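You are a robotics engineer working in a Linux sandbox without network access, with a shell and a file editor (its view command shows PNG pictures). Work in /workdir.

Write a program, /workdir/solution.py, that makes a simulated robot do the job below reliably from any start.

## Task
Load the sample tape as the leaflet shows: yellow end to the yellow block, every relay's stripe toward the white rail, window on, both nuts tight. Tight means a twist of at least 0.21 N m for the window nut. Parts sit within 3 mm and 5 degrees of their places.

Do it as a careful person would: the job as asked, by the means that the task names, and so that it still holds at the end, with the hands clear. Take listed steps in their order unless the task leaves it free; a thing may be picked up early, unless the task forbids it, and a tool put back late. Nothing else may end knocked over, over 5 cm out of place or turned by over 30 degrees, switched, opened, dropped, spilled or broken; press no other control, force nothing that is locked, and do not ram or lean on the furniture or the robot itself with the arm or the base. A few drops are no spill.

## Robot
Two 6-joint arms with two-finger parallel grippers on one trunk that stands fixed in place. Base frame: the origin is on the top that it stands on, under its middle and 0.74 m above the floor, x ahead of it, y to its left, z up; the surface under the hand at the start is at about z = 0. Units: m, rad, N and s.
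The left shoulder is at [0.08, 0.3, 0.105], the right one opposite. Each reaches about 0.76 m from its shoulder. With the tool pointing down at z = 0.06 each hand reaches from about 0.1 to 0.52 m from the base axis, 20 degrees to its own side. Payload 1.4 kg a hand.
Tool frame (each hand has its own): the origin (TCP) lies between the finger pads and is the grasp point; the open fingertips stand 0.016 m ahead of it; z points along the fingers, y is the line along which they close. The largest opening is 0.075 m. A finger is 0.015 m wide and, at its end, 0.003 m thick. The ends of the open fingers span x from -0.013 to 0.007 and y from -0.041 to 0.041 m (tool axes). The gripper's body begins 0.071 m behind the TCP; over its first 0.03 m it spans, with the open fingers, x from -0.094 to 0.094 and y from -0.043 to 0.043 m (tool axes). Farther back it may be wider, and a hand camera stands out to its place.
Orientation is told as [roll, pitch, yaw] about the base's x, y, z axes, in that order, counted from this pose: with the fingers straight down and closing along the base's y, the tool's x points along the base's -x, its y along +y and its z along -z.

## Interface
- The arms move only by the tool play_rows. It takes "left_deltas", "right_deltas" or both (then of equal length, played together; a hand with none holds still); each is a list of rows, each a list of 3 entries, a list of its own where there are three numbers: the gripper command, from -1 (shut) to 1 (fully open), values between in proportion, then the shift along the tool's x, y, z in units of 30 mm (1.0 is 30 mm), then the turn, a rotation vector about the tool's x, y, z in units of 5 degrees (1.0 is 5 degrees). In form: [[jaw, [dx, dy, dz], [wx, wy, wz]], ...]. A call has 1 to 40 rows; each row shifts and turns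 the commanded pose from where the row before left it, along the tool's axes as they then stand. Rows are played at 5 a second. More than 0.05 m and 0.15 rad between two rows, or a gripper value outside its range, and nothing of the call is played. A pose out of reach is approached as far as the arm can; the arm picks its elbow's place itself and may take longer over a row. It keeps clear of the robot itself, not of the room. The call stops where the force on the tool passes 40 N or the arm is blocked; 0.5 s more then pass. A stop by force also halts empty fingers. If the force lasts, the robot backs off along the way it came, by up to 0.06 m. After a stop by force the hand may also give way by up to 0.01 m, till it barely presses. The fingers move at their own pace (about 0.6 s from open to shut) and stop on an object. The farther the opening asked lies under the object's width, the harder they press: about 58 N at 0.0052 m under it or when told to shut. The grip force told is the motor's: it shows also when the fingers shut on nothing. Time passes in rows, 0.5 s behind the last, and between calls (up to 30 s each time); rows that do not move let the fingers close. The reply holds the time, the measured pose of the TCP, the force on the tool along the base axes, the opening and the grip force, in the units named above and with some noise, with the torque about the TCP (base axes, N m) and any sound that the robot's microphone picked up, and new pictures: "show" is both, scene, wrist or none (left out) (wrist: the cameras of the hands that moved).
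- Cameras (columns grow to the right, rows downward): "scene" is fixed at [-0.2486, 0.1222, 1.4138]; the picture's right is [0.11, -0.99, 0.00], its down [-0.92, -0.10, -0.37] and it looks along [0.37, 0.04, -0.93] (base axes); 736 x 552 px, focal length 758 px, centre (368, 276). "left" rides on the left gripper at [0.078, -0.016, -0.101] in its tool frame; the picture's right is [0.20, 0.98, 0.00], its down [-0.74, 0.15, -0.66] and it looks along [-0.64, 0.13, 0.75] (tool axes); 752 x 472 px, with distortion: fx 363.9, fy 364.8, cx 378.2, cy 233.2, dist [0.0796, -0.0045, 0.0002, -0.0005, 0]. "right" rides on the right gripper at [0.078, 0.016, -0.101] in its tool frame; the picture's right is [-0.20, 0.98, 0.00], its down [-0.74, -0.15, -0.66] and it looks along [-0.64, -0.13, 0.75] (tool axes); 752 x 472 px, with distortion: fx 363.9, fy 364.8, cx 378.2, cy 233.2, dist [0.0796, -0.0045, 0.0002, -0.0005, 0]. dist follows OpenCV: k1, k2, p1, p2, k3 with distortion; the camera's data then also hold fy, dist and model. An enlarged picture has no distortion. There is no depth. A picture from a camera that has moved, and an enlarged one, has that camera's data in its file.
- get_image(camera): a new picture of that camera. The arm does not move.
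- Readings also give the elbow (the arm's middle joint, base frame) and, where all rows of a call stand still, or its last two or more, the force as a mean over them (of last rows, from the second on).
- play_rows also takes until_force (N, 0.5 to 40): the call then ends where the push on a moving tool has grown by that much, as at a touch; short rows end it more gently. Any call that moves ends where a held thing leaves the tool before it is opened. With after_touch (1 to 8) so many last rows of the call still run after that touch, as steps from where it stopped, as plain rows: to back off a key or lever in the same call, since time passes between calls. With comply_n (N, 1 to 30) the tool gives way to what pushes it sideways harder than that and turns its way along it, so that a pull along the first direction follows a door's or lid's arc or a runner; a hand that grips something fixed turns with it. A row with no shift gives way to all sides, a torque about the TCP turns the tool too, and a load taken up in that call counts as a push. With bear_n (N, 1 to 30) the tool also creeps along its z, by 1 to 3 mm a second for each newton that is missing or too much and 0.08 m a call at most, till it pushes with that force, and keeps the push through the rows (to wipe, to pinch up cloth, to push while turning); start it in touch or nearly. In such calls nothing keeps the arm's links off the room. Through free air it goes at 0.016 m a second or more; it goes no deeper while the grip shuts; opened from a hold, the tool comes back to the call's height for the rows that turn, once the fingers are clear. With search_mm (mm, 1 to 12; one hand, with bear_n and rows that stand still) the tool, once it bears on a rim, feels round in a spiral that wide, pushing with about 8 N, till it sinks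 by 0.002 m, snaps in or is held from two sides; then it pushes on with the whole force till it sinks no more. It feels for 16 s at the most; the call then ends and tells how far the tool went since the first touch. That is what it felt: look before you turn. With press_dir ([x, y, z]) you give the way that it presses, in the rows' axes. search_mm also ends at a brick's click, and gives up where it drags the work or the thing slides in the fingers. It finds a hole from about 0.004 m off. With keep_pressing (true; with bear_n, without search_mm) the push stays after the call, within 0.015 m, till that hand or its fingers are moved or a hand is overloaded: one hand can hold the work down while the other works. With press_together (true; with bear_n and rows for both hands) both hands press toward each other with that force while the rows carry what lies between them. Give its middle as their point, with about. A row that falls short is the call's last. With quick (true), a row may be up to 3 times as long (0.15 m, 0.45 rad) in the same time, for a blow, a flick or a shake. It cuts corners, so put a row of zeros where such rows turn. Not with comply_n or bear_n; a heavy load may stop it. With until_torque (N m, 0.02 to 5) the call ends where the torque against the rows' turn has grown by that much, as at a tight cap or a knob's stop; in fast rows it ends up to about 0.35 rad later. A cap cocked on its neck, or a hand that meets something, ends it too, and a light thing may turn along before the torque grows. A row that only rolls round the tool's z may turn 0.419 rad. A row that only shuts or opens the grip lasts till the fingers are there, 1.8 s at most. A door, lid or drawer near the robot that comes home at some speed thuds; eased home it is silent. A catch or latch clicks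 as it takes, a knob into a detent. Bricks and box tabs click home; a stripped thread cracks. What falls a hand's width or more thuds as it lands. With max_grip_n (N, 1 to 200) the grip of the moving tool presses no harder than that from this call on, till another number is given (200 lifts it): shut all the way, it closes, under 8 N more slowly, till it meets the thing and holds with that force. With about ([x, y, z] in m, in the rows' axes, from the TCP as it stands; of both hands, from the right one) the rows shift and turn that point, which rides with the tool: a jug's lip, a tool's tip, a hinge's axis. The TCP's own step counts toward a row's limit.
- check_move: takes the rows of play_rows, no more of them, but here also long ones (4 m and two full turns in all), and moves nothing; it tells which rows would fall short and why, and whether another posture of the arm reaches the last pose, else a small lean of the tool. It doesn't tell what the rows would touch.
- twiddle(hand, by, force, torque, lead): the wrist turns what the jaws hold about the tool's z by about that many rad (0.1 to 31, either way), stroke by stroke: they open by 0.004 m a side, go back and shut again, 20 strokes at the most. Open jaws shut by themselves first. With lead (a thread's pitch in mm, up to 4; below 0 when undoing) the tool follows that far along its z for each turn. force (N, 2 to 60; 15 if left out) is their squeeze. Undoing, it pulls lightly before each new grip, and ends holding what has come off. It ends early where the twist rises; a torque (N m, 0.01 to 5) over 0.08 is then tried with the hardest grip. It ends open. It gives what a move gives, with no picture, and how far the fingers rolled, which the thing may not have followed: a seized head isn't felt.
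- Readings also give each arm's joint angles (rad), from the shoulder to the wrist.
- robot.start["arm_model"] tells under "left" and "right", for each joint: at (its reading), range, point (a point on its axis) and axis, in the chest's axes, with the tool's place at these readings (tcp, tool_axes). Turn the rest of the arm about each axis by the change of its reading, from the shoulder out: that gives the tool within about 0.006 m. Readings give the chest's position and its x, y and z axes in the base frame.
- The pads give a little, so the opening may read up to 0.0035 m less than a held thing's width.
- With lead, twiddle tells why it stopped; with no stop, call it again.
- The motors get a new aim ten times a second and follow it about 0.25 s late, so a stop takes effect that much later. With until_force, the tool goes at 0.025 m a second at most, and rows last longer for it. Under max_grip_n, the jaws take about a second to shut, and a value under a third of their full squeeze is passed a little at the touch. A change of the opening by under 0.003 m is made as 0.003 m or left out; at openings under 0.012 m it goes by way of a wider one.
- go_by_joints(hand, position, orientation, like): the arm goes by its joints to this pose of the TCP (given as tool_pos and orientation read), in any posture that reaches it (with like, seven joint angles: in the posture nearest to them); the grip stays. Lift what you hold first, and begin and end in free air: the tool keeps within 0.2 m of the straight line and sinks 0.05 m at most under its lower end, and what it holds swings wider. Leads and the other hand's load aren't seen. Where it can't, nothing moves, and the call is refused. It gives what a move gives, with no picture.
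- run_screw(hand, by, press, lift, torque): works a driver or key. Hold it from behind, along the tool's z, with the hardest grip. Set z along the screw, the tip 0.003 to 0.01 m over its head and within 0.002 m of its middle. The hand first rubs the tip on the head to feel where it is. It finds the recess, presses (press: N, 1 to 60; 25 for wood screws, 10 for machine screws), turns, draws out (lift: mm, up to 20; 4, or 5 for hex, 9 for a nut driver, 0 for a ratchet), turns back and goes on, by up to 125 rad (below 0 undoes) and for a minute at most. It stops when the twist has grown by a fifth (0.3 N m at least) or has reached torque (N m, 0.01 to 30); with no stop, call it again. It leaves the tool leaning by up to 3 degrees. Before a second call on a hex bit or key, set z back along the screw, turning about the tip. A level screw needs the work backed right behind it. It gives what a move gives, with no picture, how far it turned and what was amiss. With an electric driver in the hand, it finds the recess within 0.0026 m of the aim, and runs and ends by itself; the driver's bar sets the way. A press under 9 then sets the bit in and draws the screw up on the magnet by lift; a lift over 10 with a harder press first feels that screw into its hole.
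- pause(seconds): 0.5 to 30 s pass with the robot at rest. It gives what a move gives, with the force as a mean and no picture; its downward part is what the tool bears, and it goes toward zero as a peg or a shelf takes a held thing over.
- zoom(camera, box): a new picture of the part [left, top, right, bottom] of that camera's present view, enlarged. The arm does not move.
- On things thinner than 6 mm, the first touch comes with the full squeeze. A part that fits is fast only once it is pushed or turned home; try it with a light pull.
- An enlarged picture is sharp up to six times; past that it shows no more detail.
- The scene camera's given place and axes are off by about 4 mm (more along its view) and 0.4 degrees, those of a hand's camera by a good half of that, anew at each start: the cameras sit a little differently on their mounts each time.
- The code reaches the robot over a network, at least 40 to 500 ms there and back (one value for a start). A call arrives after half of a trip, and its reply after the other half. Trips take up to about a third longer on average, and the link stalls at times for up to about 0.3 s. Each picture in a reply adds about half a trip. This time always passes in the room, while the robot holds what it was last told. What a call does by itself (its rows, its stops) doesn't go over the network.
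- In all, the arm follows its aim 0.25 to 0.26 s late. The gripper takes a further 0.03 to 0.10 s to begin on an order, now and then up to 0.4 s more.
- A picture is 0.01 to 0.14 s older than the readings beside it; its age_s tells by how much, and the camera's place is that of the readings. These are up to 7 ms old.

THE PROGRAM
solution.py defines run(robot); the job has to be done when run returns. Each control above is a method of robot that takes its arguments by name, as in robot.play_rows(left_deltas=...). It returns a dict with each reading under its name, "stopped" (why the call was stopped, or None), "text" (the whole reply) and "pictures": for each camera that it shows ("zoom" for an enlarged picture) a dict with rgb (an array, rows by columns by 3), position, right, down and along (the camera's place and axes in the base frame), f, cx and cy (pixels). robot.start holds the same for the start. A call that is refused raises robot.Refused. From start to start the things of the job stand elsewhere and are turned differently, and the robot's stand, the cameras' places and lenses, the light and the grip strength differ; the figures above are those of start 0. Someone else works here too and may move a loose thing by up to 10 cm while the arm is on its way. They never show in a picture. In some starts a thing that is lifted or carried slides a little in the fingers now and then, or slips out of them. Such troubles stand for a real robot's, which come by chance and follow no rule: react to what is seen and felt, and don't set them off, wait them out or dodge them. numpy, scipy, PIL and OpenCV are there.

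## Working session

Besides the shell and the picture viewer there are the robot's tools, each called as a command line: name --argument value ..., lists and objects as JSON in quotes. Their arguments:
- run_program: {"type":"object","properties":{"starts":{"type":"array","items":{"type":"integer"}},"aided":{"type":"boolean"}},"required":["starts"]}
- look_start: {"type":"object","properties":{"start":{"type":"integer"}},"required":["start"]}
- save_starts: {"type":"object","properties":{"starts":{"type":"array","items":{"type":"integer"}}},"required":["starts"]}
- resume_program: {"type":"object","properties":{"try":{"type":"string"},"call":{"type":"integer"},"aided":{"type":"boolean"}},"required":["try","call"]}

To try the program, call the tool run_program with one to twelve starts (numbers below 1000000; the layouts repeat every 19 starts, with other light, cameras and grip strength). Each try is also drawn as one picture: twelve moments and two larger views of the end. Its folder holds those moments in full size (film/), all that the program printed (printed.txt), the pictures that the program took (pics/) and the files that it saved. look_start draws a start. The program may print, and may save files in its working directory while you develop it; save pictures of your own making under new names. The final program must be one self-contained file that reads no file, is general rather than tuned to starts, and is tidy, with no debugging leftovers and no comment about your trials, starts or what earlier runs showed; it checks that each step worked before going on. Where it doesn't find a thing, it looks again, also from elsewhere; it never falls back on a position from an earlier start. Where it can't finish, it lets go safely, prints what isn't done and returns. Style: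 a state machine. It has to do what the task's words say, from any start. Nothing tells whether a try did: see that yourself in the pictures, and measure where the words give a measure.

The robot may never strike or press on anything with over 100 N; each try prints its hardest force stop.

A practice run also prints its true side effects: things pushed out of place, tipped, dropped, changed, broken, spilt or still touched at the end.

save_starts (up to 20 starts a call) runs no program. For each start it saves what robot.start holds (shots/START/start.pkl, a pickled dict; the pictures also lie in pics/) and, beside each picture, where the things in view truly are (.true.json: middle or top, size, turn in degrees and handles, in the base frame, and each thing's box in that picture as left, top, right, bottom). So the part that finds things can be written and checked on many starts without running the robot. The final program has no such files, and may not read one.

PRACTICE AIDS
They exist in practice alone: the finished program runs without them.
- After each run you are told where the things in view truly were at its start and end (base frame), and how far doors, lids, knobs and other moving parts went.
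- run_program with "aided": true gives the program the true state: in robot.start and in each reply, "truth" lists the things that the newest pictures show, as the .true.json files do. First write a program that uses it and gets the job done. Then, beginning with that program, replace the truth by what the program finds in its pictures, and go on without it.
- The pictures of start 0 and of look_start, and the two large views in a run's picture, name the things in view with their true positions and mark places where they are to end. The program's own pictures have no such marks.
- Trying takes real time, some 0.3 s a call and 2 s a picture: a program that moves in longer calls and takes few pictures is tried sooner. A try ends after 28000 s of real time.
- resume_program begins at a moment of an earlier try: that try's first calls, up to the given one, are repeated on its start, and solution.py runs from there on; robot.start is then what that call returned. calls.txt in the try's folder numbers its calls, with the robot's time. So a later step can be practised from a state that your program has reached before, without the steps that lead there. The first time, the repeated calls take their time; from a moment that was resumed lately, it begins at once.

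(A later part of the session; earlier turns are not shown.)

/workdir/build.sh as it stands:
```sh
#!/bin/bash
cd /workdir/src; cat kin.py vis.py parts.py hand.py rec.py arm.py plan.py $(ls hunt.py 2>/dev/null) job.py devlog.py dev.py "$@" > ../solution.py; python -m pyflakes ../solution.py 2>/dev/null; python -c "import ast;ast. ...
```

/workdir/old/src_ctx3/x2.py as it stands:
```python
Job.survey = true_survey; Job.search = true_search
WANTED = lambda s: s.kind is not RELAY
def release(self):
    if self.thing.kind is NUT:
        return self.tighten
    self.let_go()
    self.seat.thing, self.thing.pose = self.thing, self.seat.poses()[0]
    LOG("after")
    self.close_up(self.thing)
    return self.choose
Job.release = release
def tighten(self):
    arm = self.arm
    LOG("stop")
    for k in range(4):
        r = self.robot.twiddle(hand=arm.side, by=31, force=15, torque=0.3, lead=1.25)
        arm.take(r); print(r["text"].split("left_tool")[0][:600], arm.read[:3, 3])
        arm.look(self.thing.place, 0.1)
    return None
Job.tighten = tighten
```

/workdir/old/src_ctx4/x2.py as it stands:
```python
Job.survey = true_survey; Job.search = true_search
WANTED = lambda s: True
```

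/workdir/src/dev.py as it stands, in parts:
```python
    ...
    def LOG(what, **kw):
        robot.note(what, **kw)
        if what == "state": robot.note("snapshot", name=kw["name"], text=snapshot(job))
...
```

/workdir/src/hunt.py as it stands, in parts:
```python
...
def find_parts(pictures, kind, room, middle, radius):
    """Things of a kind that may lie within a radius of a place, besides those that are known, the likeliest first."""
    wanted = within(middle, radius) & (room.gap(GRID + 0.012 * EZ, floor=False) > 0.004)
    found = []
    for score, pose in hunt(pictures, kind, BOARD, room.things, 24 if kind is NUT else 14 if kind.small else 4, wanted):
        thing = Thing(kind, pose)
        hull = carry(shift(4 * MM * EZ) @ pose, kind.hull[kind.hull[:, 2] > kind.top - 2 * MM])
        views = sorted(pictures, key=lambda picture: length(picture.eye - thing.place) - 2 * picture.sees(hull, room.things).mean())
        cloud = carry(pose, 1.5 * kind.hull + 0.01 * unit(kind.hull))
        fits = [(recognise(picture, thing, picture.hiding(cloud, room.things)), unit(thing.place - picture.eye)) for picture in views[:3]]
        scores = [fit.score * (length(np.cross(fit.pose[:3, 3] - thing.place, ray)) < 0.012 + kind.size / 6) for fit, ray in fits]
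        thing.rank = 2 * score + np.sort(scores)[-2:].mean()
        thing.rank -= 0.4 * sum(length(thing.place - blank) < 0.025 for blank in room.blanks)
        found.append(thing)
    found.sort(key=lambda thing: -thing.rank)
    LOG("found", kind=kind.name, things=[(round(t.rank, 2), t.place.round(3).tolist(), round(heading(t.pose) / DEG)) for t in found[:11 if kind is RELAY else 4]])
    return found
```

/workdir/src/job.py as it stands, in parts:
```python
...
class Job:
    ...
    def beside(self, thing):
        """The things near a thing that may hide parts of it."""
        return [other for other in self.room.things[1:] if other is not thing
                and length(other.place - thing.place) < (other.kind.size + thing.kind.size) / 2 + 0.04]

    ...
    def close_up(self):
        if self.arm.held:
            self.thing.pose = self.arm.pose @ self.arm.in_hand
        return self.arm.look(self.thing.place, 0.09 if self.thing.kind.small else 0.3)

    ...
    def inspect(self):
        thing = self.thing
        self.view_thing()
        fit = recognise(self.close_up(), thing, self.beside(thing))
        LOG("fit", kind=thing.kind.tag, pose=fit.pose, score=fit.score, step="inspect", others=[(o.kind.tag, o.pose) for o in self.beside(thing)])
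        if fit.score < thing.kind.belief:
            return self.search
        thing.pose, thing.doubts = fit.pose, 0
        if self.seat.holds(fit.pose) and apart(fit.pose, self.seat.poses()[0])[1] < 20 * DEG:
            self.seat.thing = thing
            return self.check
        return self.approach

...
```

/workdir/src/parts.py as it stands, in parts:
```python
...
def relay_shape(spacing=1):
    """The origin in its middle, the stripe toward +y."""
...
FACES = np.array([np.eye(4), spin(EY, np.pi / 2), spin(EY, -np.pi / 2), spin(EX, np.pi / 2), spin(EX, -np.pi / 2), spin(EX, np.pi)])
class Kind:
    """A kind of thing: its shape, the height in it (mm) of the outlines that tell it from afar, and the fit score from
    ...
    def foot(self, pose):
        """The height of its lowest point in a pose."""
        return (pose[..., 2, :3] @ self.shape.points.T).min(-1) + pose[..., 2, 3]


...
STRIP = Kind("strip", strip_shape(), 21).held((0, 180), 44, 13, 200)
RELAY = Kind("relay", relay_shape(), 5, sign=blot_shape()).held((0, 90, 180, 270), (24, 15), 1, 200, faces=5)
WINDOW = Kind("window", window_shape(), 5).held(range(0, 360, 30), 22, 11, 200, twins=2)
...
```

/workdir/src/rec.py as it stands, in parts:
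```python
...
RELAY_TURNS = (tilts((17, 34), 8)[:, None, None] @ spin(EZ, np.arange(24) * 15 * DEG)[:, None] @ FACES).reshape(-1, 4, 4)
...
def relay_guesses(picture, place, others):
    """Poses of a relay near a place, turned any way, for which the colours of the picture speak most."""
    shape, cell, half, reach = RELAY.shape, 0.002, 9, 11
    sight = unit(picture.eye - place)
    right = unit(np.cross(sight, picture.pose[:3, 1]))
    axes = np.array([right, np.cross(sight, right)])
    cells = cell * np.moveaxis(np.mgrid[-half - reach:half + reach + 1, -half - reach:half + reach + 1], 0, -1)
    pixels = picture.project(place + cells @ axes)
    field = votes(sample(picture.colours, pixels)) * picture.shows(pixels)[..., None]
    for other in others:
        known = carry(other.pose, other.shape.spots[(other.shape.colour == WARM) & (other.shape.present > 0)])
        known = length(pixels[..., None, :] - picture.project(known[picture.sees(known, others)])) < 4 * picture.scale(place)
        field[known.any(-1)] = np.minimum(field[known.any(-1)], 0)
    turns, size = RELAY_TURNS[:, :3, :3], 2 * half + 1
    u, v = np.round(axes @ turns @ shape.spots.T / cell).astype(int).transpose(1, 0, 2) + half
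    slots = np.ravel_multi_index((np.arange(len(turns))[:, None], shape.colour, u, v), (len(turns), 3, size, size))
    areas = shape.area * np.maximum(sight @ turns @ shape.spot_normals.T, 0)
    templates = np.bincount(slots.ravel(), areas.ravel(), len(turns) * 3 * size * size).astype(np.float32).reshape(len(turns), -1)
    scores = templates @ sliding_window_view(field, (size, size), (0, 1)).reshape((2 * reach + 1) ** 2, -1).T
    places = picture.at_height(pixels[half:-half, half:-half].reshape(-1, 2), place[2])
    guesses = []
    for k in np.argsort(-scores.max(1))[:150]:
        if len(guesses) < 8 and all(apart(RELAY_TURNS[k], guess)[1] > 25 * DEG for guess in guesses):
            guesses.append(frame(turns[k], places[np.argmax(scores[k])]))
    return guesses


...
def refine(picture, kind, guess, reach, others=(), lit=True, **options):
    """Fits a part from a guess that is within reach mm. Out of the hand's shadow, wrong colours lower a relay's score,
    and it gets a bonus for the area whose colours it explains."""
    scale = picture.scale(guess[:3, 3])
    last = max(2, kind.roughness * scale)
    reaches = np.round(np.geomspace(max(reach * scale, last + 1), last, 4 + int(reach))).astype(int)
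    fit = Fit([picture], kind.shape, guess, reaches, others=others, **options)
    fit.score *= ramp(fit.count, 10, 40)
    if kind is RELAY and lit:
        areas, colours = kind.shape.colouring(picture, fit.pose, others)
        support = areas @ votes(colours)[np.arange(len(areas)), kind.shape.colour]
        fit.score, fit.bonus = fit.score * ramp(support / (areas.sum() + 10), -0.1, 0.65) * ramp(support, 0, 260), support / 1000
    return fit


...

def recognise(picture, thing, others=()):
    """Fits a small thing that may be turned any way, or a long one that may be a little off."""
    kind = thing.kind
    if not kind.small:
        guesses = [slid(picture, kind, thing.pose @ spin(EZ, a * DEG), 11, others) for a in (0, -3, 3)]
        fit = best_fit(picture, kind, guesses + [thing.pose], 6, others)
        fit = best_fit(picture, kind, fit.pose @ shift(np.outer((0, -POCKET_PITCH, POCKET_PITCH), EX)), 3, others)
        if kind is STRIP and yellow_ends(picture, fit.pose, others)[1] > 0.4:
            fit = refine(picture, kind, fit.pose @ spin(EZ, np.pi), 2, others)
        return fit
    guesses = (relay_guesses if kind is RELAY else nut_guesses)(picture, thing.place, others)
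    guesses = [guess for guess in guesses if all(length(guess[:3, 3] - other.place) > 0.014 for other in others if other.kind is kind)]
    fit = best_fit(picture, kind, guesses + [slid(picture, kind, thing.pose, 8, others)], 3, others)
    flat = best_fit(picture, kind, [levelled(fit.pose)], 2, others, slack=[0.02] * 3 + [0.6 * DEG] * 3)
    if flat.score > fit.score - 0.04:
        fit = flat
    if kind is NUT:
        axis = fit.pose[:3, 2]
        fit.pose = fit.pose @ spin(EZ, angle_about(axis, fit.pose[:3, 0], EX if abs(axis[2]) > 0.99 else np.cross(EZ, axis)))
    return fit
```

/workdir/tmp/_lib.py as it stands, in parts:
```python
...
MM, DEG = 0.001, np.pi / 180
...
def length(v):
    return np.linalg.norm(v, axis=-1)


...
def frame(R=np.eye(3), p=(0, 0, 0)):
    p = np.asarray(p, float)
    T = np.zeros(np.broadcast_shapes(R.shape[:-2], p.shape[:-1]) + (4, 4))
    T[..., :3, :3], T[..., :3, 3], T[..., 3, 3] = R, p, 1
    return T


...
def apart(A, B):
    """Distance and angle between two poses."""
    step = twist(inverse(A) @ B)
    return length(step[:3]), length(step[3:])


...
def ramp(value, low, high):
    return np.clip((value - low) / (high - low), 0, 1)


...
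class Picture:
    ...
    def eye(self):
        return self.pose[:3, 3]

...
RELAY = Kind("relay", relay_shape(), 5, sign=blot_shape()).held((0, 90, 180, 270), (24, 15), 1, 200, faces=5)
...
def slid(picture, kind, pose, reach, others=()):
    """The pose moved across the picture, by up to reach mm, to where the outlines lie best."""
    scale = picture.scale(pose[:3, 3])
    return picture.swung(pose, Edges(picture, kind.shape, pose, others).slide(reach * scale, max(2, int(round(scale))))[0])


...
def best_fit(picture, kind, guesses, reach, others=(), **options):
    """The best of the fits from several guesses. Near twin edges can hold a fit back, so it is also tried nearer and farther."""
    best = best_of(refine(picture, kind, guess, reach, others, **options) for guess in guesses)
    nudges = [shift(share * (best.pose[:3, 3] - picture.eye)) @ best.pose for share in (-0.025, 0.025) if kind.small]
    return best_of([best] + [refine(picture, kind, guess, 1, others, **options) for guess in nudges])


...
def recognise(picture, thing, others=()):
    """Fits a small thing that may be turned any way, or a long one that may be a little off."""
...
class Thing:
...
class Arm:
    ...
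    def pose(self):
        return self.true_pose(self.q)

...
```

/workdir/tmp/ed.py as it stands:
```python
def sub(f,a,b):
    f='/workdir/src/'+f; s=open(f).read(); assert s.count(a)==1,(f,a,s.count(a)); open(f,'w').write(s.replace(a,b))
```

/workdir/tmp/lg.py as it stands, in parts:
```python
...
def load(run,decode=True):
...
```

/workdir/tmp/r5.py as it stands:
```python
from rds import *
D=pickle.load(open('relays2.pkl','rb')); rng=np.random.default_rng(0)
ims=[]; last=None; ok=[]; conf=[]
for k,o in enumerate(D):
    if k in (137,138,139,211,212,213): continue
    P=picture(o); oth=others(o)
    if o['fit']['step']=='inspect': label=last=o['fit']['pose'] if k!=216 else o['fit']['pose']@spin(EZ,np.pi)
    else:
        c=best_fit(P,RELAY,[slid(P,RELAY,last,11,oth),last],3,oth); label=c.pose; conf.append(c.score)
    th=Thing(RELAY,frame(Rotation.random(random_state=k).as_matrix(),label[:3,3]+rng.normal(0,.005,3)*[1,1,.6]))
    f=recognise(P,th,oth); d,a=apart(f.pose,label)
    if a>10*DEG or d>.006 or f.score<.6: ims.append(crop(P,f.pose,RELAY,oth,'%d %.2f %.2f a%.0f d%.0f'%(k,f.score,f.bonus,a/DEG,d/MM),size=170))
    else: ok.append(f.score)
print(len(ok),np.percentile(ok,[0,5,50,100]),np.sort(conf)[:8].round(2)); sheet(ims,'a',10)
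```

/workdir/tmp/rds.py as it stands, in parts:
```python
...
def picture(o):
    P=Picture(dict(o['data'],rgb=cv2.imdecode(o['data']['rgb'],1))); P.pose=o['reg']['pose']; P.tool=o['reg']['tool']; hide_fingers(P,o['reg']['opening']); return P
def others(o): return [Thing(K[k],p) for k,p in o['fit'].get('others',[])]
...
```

View /workdir/tmp/a.png

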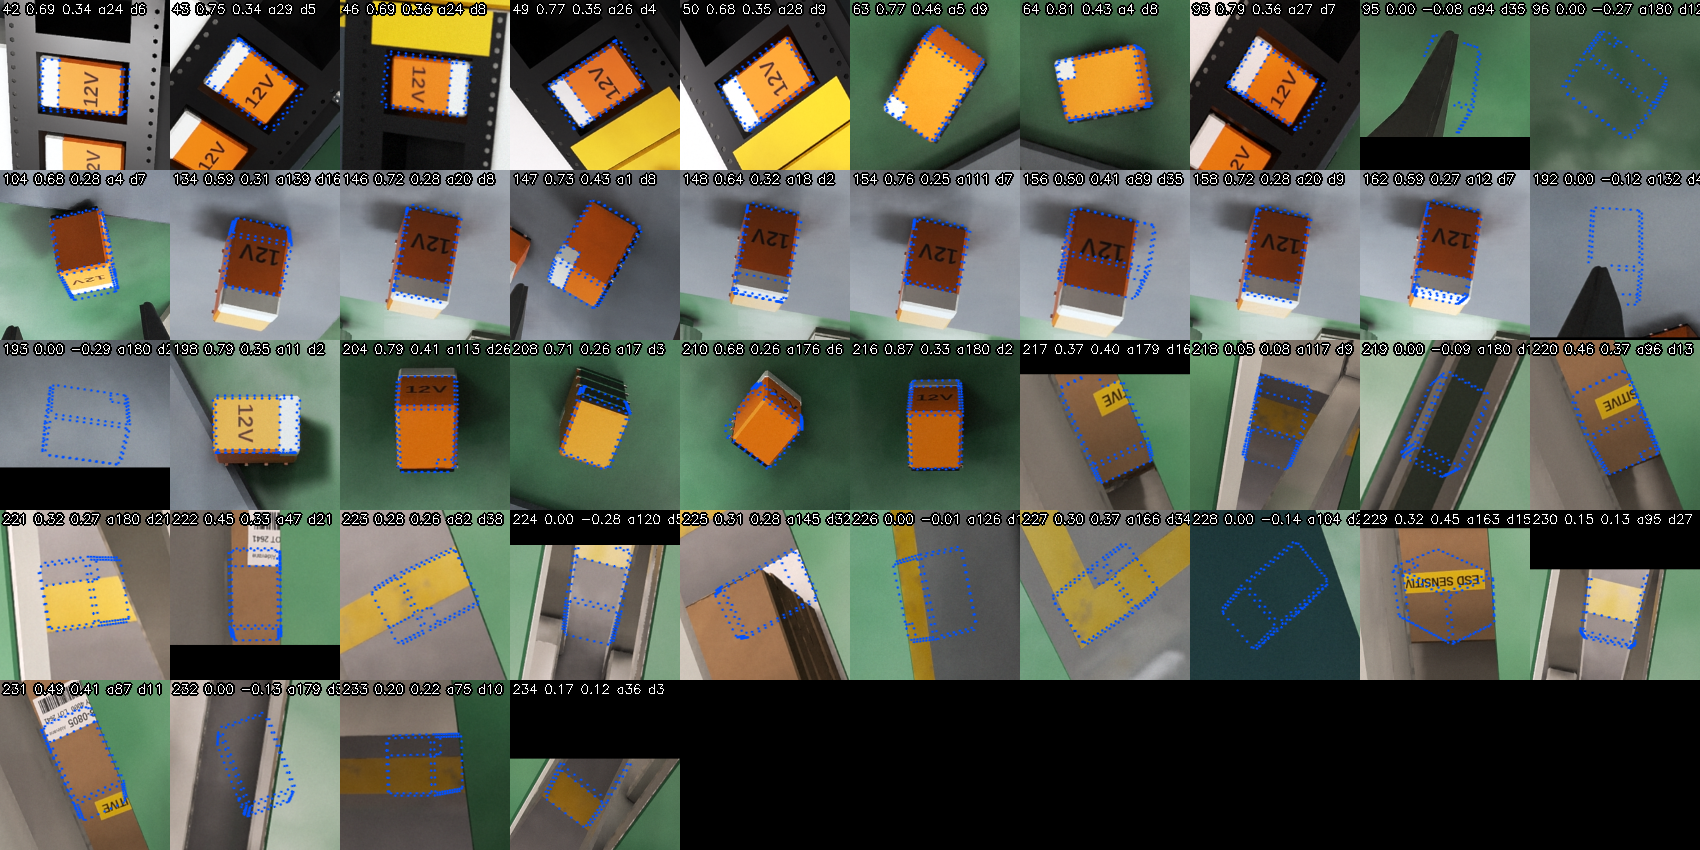

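```bash
cd /workdir/tmp; python - <<'EOF'
from ed import sub
sub('rec.py','''    guesses = []
    for k in np.argsort(-scores.max(1))[:150]:
        if len(guesses) < 8 and all(apart(RELAY_TURNS[k], guess)[1] > 25 * DEG for guess in guesses):
            guesses.append(frame(turns[k], places[np.argmax(scores[k])]))
    return guesses
''','''    guesses, merit = [], scores.max(1)
    for count in [24 * len(FACES)] * 5 + [len(turns)] * 6:
        k = np.argmax(merit[:count])
        guesses.append(frame(turns[k], places[np.argmax(scores[k])]))
        merit[(turns * turns[k]).sum((1, 2)) > 1 + 2 * np.cos(22 * DEG)] = -np.inf
    return guesses
''')
sub('rec.py','''turned any way, for which the colours of the picture speak most."""''','''first flat ones and then any, for which the colours of the picture speak most."""''')
sub('rec.py','''    fit.score *= ramp(fit.count, 10, 40)
''','''    fit.score *= ramp(fit.count, 10, 40) * ramp(kind.foot(fit.pose) / picture.eye[2], -0.1, -0.045)
''')
sub('parts.py','RELAY = Kind("relay", relay_shape(), 5, sign','RELAY = Kind("relay", relay_shape(), 5, 0.56, sign')
EOF
time python r5.py
```

```text
196 [0.63810574 0.71168782 0.80058656 0.89914559] [0.   0.   0.65 0.66 0.66 0.66 0.67 0.67]
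real	1m6.614s
user	1m30.714s
sys	0m1.579s
```

View /workdir/tmp/a.png

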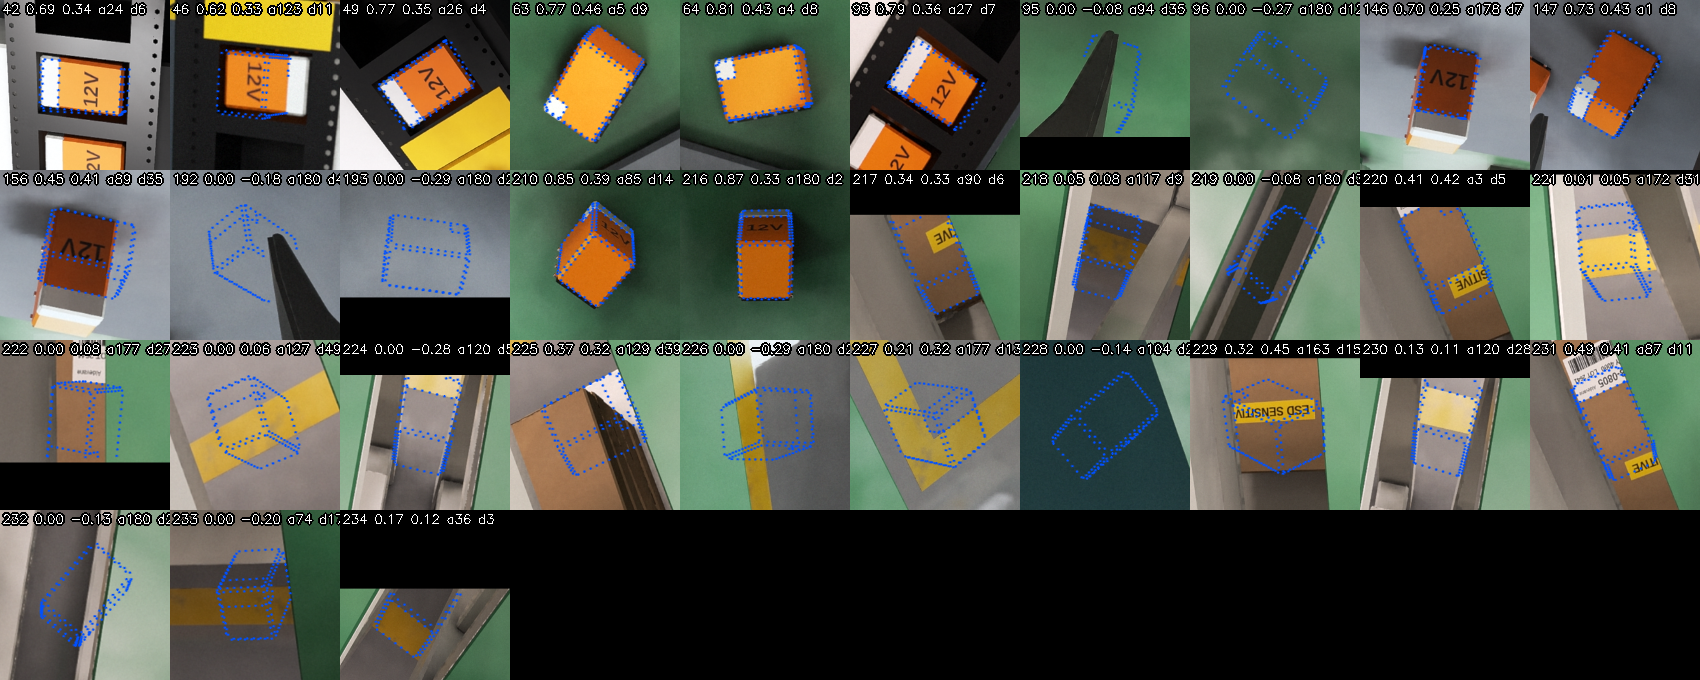

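```bash
cd /workdir/tmp; cat > r6.py <<'EOF'
from rds import *
import collections
D=pickle.load(open('relays2.pkl','rb')); R=collections.defaultdict(list)
for k,o in enumerate(D):
    if k in (137,138,139,211,212,213,95,96,192,193,25) or k>216: continue
    P=picture(o); oth=others(o)
    if o['fit']['step']=='inspect': last=f=recognise(P,Thing(RELAY,o['fit']['pose']),oth)
    else: f=best_fit(P,RELAY,[slid(P,RELAY,last.pose,11,oth),last.pose],3,oth)
    T=[t for t in o['truth'] if t['name']=='relay']
    if not T: continue
    t=min(T,key=lambda t:length(f.pose[:3,3]-t['centre']))
    R[o['run']].append('%s%+.0f%s'%(o['fit']['step'][0],1000*(f.pose[2,3]-t['centre'][2]),'' if abs(f.pose[2,2])>.7 else 's' if abs(f.pose[2,0])>.7 else 'e'))
for r in R: print(r,' '.join(R[r]))
EOF
python r6.py
```

```text
013_start0 i+0 a+4
013_start10 i-1 a-1 i+0 a-1 i-3s a-3s i+2s a-1s i+5 a+3
013_start12 i+2 a+2
013_start2 i+1 a+1 i-1s a+2s i+6s a-1s i+1 a+4
015_start0 i-0 a+3 i-0 i+1 a+1
015_start2 i+1 a+1 i-1s a+3s i+1s a+5s i-0 a-2
017_start0 i+1 a+3 i+3 a+1 i+1 a+0 i+3 i+2
017_start10 i-1 a-1 i+4
017_start12 i+1 a+0 i-1 i+3
017_start2 i+1 a+1 i+5s a+5s i+3s a-1s i+1 a+3 i-1 a-3 i-1 a-2 i+9s a+9s i-0s a+1s i+2 a+1 i+0 a-1 i-2 a-3 i-3 a-8 i+3 a+0
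017_start3 i-1 a-2 i-2 a+0 i+1 a+5 i-1 a-1 i-2 a-1 i-2 a-4 i+6 a+7 i+1 a+0 i+3
017_start5 i+2 i+1 a+1 i+3 a+3 i+3 a+1 i-0 a-5 i+5 a+5 i-4 a+2 i-3 a-1 i+1 a+6 i+6 a-1 i-0 a+4 i-3 a-4 i+5 a+9
018_start11 i+4 a+3 a+3 i+4 a+4 a+3 i+3 a+4 a+3 i+3 a+3 a+3 i+2e a+3e a+6e a+3e i+6e a-1e i-1e a+2e a+3e i+2e a+2e a+2e a+3e a+1e a+2e a+2e a+2e a+2e a+3e a+2e a+3e a+2e a+2e a+2e a+2e a+3e a+3e i+8 a+7 i+4 a+4 i+4 a+4 i+3 a+3 i-2 a+5 i+2s a+1s i+5 a+9 i+0 a+0 i+2 a+6 i-0 a-2 i+4 a+5
018_start3 i-1 a-3 i-2 a-3 i+1 a+2 i-3 i-0 a-2 i-2 a-2 i-3 a-3 i+3 a+2 i+1e i-0e i+1e i-0 a-1 i+0e i+2e a-2e i+0e i+1e i-0e i+2e
```

```bash
cd /workdir/tmp; python - <<'EOF'
from ed import sub
sub('rec.py','''    fit.score *= ramp(fit.count, 10, 40) * ramp(kind.foot(fit.pose) / picture.eye[2], -0.1, -0.045)
''','''    fit.score *= ramp(fit.count, 10, 40)
    if kind.small:
        fit.score *= ramp(kind.foot(fit.pose) / picture.eye[2], -0.11, -0.055)
''')
sub('rec.py','''def recognise(picture, thing, others=()):
    """Fits a small thing that may be turned any way, or a long one that may be a little off."""''','''def recognise(picture, thing, others=(), anew=True):
    """Fits a thing that may be a little off. Taken anew, a small one may also be turned any way."""''')
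sub('rec.py','''    guesses = (relay_guesses if kind is RELAY else nut_guesses)(picture, thing.place, others)
''','''    guesses = (relay_guesses if kind is RELAY else nut_guesses)(picture, thing.place, others) if anew else []
''')
sub('rec.py',"guesses + [slid(picture, kind, thing.pose, 8, others)], 3, others)","guesses + [thing.pose, slid(picture, kind, thing.pose, 11, others)], 3, others)")
sub('rec.py',"    if flat.score > fit.score - 0.04:","    if flat.score + flat.bonus > fit.score + fit.bonus - 0.04:")
sub('job.py','''        fit = recognise(self.close_up(), thing, self.beside(thing))
        LOG("fit", kind=thing.kind.tag, pose=fit.pose, score=fit.score, step="approach"''','''        fit = recognise(self.close_up(), thing, self.beside(thing), anew=False)
        LOG("fit", kind=thing.kind.tag, pose=fit.pose, score=fit.score, step="approach"''')
sub('hunt.py','''        thing.rank = 2 * score + np.sort(scores)[-2:].mean()
''','''        thing.rank = 2 * score + np.sort(scores)[-2:].mean() - 4 * max(length(thing.place - middle) - 0.8 * radius, 0)
''')
EOF
cat p1.py; python show.py 18_3 | grep -E "plan|trouble" | head -40
```

```text
from lg import *
import time
G=lib('kin','vis','parts','hand','rec','arm','plan'); globals().update(G)
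from ds import R0
KINDS = {"tape jig": JIG, "carrier strip": STRIP, "relay": RELAY, "jig window": WINDOW, "window nut": NUT, "leaflet": LEAFLET}
def true_thing(t):
    k = KINDS[t["name"]]; c = np.array(t["centre"]); R = spin(EZ, t["yaw"] * DEG)
    if k.small: R=R@spin(EY,t['tilt']*DEG)
    off = {JIG: (0, 0, -c[2]), STRIP: (0, 0, -.0105), WINDOW: (0, 0, -.0125), LEAFLET: (0, -.0965, -c[2])}.get(k, (0, 0, 0))
    return Thing(k, shift(c) @ R @ shift(off))
for i in range(19):
    st=pickle.load(open(f'/workdir/shots/{i}/start.pkl','rb')); room=Room(); arms=[Arm(R0(st),s,room) for s in('left','right')]
    room.things+=[true_thing(t) for t in truth(i) if t['name'] in KINDS]
    jig=[t for t in room.things if t.kind is JIG]
    if not jig: print(i,'no jig'); continue
    jig=jig[0]; loose=[t for t in room.things if t.kind in(STRIP,RELAY,WINDOW,NUT)]; out=[]; t0=time.time()
    for seat in leaflet_steps(jig):
        c=[t for t in loose if t.kind is seat.kind]
        if not c: out.append('-'); continue
        t=max(c,key=lambda t:t.place[1]); loose.remove(t); s=seat.kind.name[0].upper()
        for hop in range(4):
            p=Plan(arms,t,seat); s+='%s%d'%(p.arm.side[0],round(PITCHES[p.choice[2]]/DEG))
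            if not np.isfinite(p.cost): s+='!!!(%.2f,%.2f)'%tuple(t.place[:2]); break
            if p.rest is None: s+='(%.1f)'%p.cost; break
            t.pose=levelled(p.rest); t.pose[2,3]-=t.kind.foot(t.pose); s+='>'
        t.pose=seat.poses()[0]; seat.thing=t; out.append(s)
    print(i,' '.join(out),'%.0fs'%(time.time()-t0))
82 296s plan left choice=(0, 1, 23) cost=0.73 rest=None
119 353s plan left choice=(0, 1, 23) cost=0.33 rest=None
155 408s plan left choice=(0, 2, 23) cost=0.70 rest=None
190 466s plan left choice=(0, 0, 23) cost=0.40 rest=None
227 531s plan right choice=(1, 2, 23) cost=0.52 rest=None
239 572s plan left choice=(0, 0, 23) cost=0.59 rest=None
276 638s plan right choice=(1, 2, 23) cost=0.38 rest=None
309 693s plan right choice=(1, 2, 22) cost=1.24 rest=None
346 754s plan right choice=(1, 3, 4) cost=5.90 rest(330 -0 12 y180 t90)
384 873s plan right choice=(1, 3, 0) cost=0.57 rest=None
480 1119s plan right choice=(1, 3, 3) cost=3.07 rest(230 -80 12 y-120 t15)
484 1133s plan left choice=(0, 3, 3) cost=2.86 rest(130 100 12 y150 t15)
487 1148s plan left choice=(0, 0, 5) cost=5.71 rest(230 -80 8 y0 t90)
489 1156s plan right choice=(1, 3, 3) cost=3.57 rest(230 -80 12 y-120 t15)
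```

```bash
cd /workdir/tmp; python show.py 18_3 338 392 | grep -vE "step off|^   #" | cut -c1-170; python p1.py | cut -c1-260
```

```text
338 736s miss off[0.3 0.8 7.2|0.2 -0.5 -0.1]
340 739s  check
343 748s  FILLED_JIG (264 128 -1 y-108 t0) score=0.69 wide
343 748s  STRIP (264 128 15 y-108 t0) score=0.76 pockets off[-0.1 -0.0 15.7|-0.0 -0.0 0.1]
344 748s  RELAY (253 91 31 y-108 t0) score=0.83 check off[1.8 1.8 4.7|0.2 0.4 0.8] right_way=True
344 748s  choose
344 748s  inspect
346 754s  RELAY (188 -235 16 y88 t25) score=0.83 inspect
346 754s  approach
346 754s plan right choice=(1, 3, 4) cost=5.90 rest(330 -0 12 y180 t90)
349 767s  RELAY (189 -234 15 y88 t25) score=0.79 approach
349 767s  grasp
354 776s closed opening=15.1 width=15.0 off[-0.3 0.2 0.0|0.0 0.2 -0.0]
356 778s  RELAY (188 -235 47 y88 t24) score=0.81 held off[-0.6 0.1 0.4|-0.1 0.1 0.0]
356 778s  set_down
364 794s  inspect
366 797s  RELAY (331 1 13 y180 t90) score=0.35 inspect
366 797s  search
372 805s found relay things=[(np.float64(0.64), [0.333, 0.003, 0.012], 0), (np.float64(0.54), [0.333, -0.018, 0.012], 0), (np.float64(0.09), [0.453, 0.06, 0.012], 0), (np
372 805s  inspect
374 832s  RELAY (331 2 12 y-180 t90) score=0.49 inspect
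374 832s  search
380 842s found relay things=[(np.float64(0.64), [0.333, 0.0, 0.012], 0), (np.float64(0.28), [0.51, 0.081, 0.012], 0), (np.float64(0.15), [0.51, 0.009, 0.012], 0), (np.flo
380 842s  inspect
382 869s  RELAY (331 1 13 y180 t90) score=0.35 inspect
382 869s  search
382 869s  choose
382 869s  inspect
384 873s  RELAY (268 -276 17 y-8 t0) score=0.79 inspect
384 873s  approach
384 873s plan right choice=(1, 3, 0) cost=0.57 rest=None
386 882s  RELAY (268 -274 15 y-8 t0) score=0.77 approach
386 882s  grasp
391 889s closed opening=14.9 width=15.0 off[-0.1 1.3 -0.5|0.2 -0.3 0.0]
0 Sl0(0.1) Rl0(0.4) Rl-15(0.5) Rl-30(0.6) Rr-45(1.3) Rl-15(0.4) Rl-30(0.6) Rr0>l0(0.3) Rr0>l0(0.3) Wl-15(0.2) Nl0(0.3) Nr0>l0(0.2) 4s
1 Sl-15>r-15(0.2) Rl0(0.5) Rl0(0.7) Rr-15(0.5) Rr-15(0.4) Rr-15(0.5) Rr-15(0.3) Rr-15(0.3) - Wl-15(0.2) Nr0>l0(0.2) - 2s
2 Sl15(0.9) Rl0(0.4) Rr-90>l45>l0(0.3) Rr-30(0.7) Rr-30(0.6) Rr-30(0.8) Rr-60>l0(0.3) Rr-15(0.4) Rr-15(0.3) Wl-15(0.2) Nl0(0.5) Nr0(0.3) 4s
3 Sl-15>l0(0.1) Rl0(0.3) Rl-15(0.7) Rl-15(0.4) Rr-15(0.5) Rr-15(0.7) Rr-15(0.3) Rr0(1.0) - Wl0(0.1) Nl0(0.4) Nr0(0.5) 1s
4 Sl0(0.2) Rl0(0.3) Rl0(0.4) Rl-15(0.3) Rl-15(0.4) Rl-15(0.3) Rl-30(0.6) Rr0>l0(0.3) Rr0>l0(0.3) Wl-15(0.2) Nr-15>l0(0.2) Nr-30>l0(0.2) 5s
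5 Sl0(0.2) Rl0(0.3) Rl0(0.3) Rr-15>l0(0.3) Rl-15(0.3) Rl-15(0.5) Rr0>l0(0.3) Rr0>l0(0.3) Rr-15>l0(0.3) Wl-15(0.2) Nr0>l0(0.2) Nr30>l0(0.2) 6s
6 Sl0(0.2) Rl0(0.3) Rl0(0.3) Rr-15(0.6) Rr-15(0.7) Rr-15(0.4) Rr-15(0.4) Rr-15(0.4) - Wl-15(0.2) Nr0>l0(0.2) Nr0(0.3) 2s
7 Sl-15(0.2) Rl0(0.6) Rl15(0.4) Rl-15(0.4) Rr-15>l0(0.3) Rl0(0.4) Rl-15(0.5) Rr0>l0(0.3) Rr-30(0.7) Wl-15(0.2) Nl0(0.2) Nl0(0.7) 2s
8 Sl0(0.1) Rl-15(0.5) Rl-15>l0(0.3) Rl0(0.3) Rl-15(0.4) Rl-15(0.7) Rr0>l0(0.3) Rr0>l0(0.3) Rr-15(0.5) Wl-15(0.2) Nl0(0.2) Nr-15>l0(0.2) 4s
9 Sl15(0.6) Rl0(0.3) Rl0(0.4) Rr-120>l45>l0(0.3) Rl-15(0.4) Rr0>l0(0.3) Rr-15(0.4) Rr-15(0.7) Rr-15(0.4) Wl0(0.2) Nr0>l0(0.3) Nr0(0.3) 4s
10 Sr0(0.2) Rr-15(0.3) Rr-15(0.3) Rr-60>r-15(0.3) Rr0(0.3) Rr0(0.3) Rr15(0.8) Rr-15(0.3) Rr0(0.3) Wl-15(0.3) Nr0(0.3) Nr0(0.2) 1s
11 Sl0(0.2) Rl30>l0(0.3) Rl0(0.3) Rl0(0.4) Rl-15(0.3) Rl-15(0.4) Rr-60>l0(0.3) Rr0>l0(0.3) Rr-30(0.8) Wl-15(0.2) Nr-30>l0(0.2) Nr-30>l0(0.2) 6s
12 Sl0(0.1) Rl0(0.3) Rl-15(0.4) Rl-15(0.4) Rr-30(0.7) Rr-45(1.3) Rr-15(0.5) Rr-15(0.6) Rr-15(0.4) Wl-15(0.2) Nl0(0.5) Nr0(1.2) 1s
13 Sl15(0.4) Rl0(0.4) Rl0(0.4) Rl-15(0.5) Rl-15(0.4) Rl-45(1.4) Rl-30(0.6) Rr0>l0(0.3) - Wl0(0.2) Nl0(0.3) Nr0>l0(0.2) 3s
14 Sl0(0.1) Rl0(0.4) Rl-15(0.3) Rr-30(0.7) Rr-30(0.7) Rr-30(0.8) Rr-15(0.6) Rr-15(0.5) - Wl-15(0.2) Nr-15>l0(0.2) Nr0(1.1) 2s
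15 Sl0(0.5) Rl0(0.7) Rl45>l0(0.3) Rr-15(0.3) Rr-15(0.3) Rr-15(0.3) Rr-15(0.4) Rr0(0.4) Rr0(0.3) Wl-15(0.2) Nr0>l0(0.2) Nr0(0.2) 2s
16 Sl15(1.1) Rr-60>l0(0.3) Rr-15(0.6) Rr-15(0.4) Rr0>l0(0.3) Rr-15(0.3) Rr-15(0.4) Rr-15(0.5) - Wl-15(0.1) Nr0>l0(0.2) Nr0(0.7) 4s
17 Sl0(0.1) Rl0(0.4) Rl15(0.8) Rl-15(1.1) Rr-30(0.7) Rr0>l0(0.3) Rr-15(0.4) Rr-15(0.4) Rr-15(0.5) Wl-15(0.2) Nr-30>l0(0.2) Nr-30>l0(0.2) 4s
18 Sl0(0.1) Rl0(0.3) Rl0(0.3) Rl-15(0.4) Rl0(0.4) Rl-30(0.6) Rr-30>l0(0.3) Rr0>l0(0.3) Rr-60>l0(0.3) Wl-15(0.2) Nr-15>l0(0.2) Nr0>l0(0.2) 6s
```

```bash
cd /workdir/tmp; (python replay.py 18_11 -v > o1.txt 2>&1 &  python replay.py 18_3 -v > o2.txt 2>&1; wait); sed 's/np.float64//g' o1.txt o2.txt; cd ..; ./build.sh x2.py; python tmp/fake.py 2>&1 | tail -3
```

```text
18_11 start 117MB
   survey 10s 269MB
   leaflet  17s 291MB []
   gauge 36s 291MB
   leaflet  40s 304MB []
   found strip 48s 305MB [(1.49), (0.75), (0.66), (0.54)]
   found window 56s 308MB [(1.97), (1.51), (1.47), (1.17)]
   found relay 70s 326MB [(1.18), (1.18), (1.15), (1.15), (1.12), (1.11), (1.07), (1.05), (0.37), (0.12), (0.12)]
   found nut 87s 326MB [(1.45), (1.36), (0.92), (0.91)]
   take_stock 87s 326MB
s:28(1.49) w:34(1.97) r:4(1.18) r:4(1.18) r:6(1.15) r:17(1.15) r:8(1.12) r:22(1.11) r:16(1.07) r:16(1.05) n:17(1.45) n:20(1.36)
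18_3 start 117MB
   survey 10s 275MB
   leaflet  17s 292MB []
   gauge 36s 292MB
   leaflet  41s 311MB []
   found strip 48s 312MB [(1.7), (0.61), (0.54), (0.26)]
   found window 56s 312MB [(1.95), (1.46), (1.42), (1.38)]
   found relay 71s 328MB [(1.22), (1.22), (1.16), (1.16), (1.15), (1.15), (1.14), (1.12), (0.23), (0.08), (0.01)]
   found nut 90s 328MB [(1.43), (1.38), (0.94), (0.84)]
   take_stock 90s 328MB
s:8(1.70) w:5(1.95) r:5(1.22) r:2(1.22) r:92(1.16) r:5(1.16) r:5(1.15) r:6(1.15) r:5(1.14) r:7(1.12) n:3(1.43) n:7(1.38)
```

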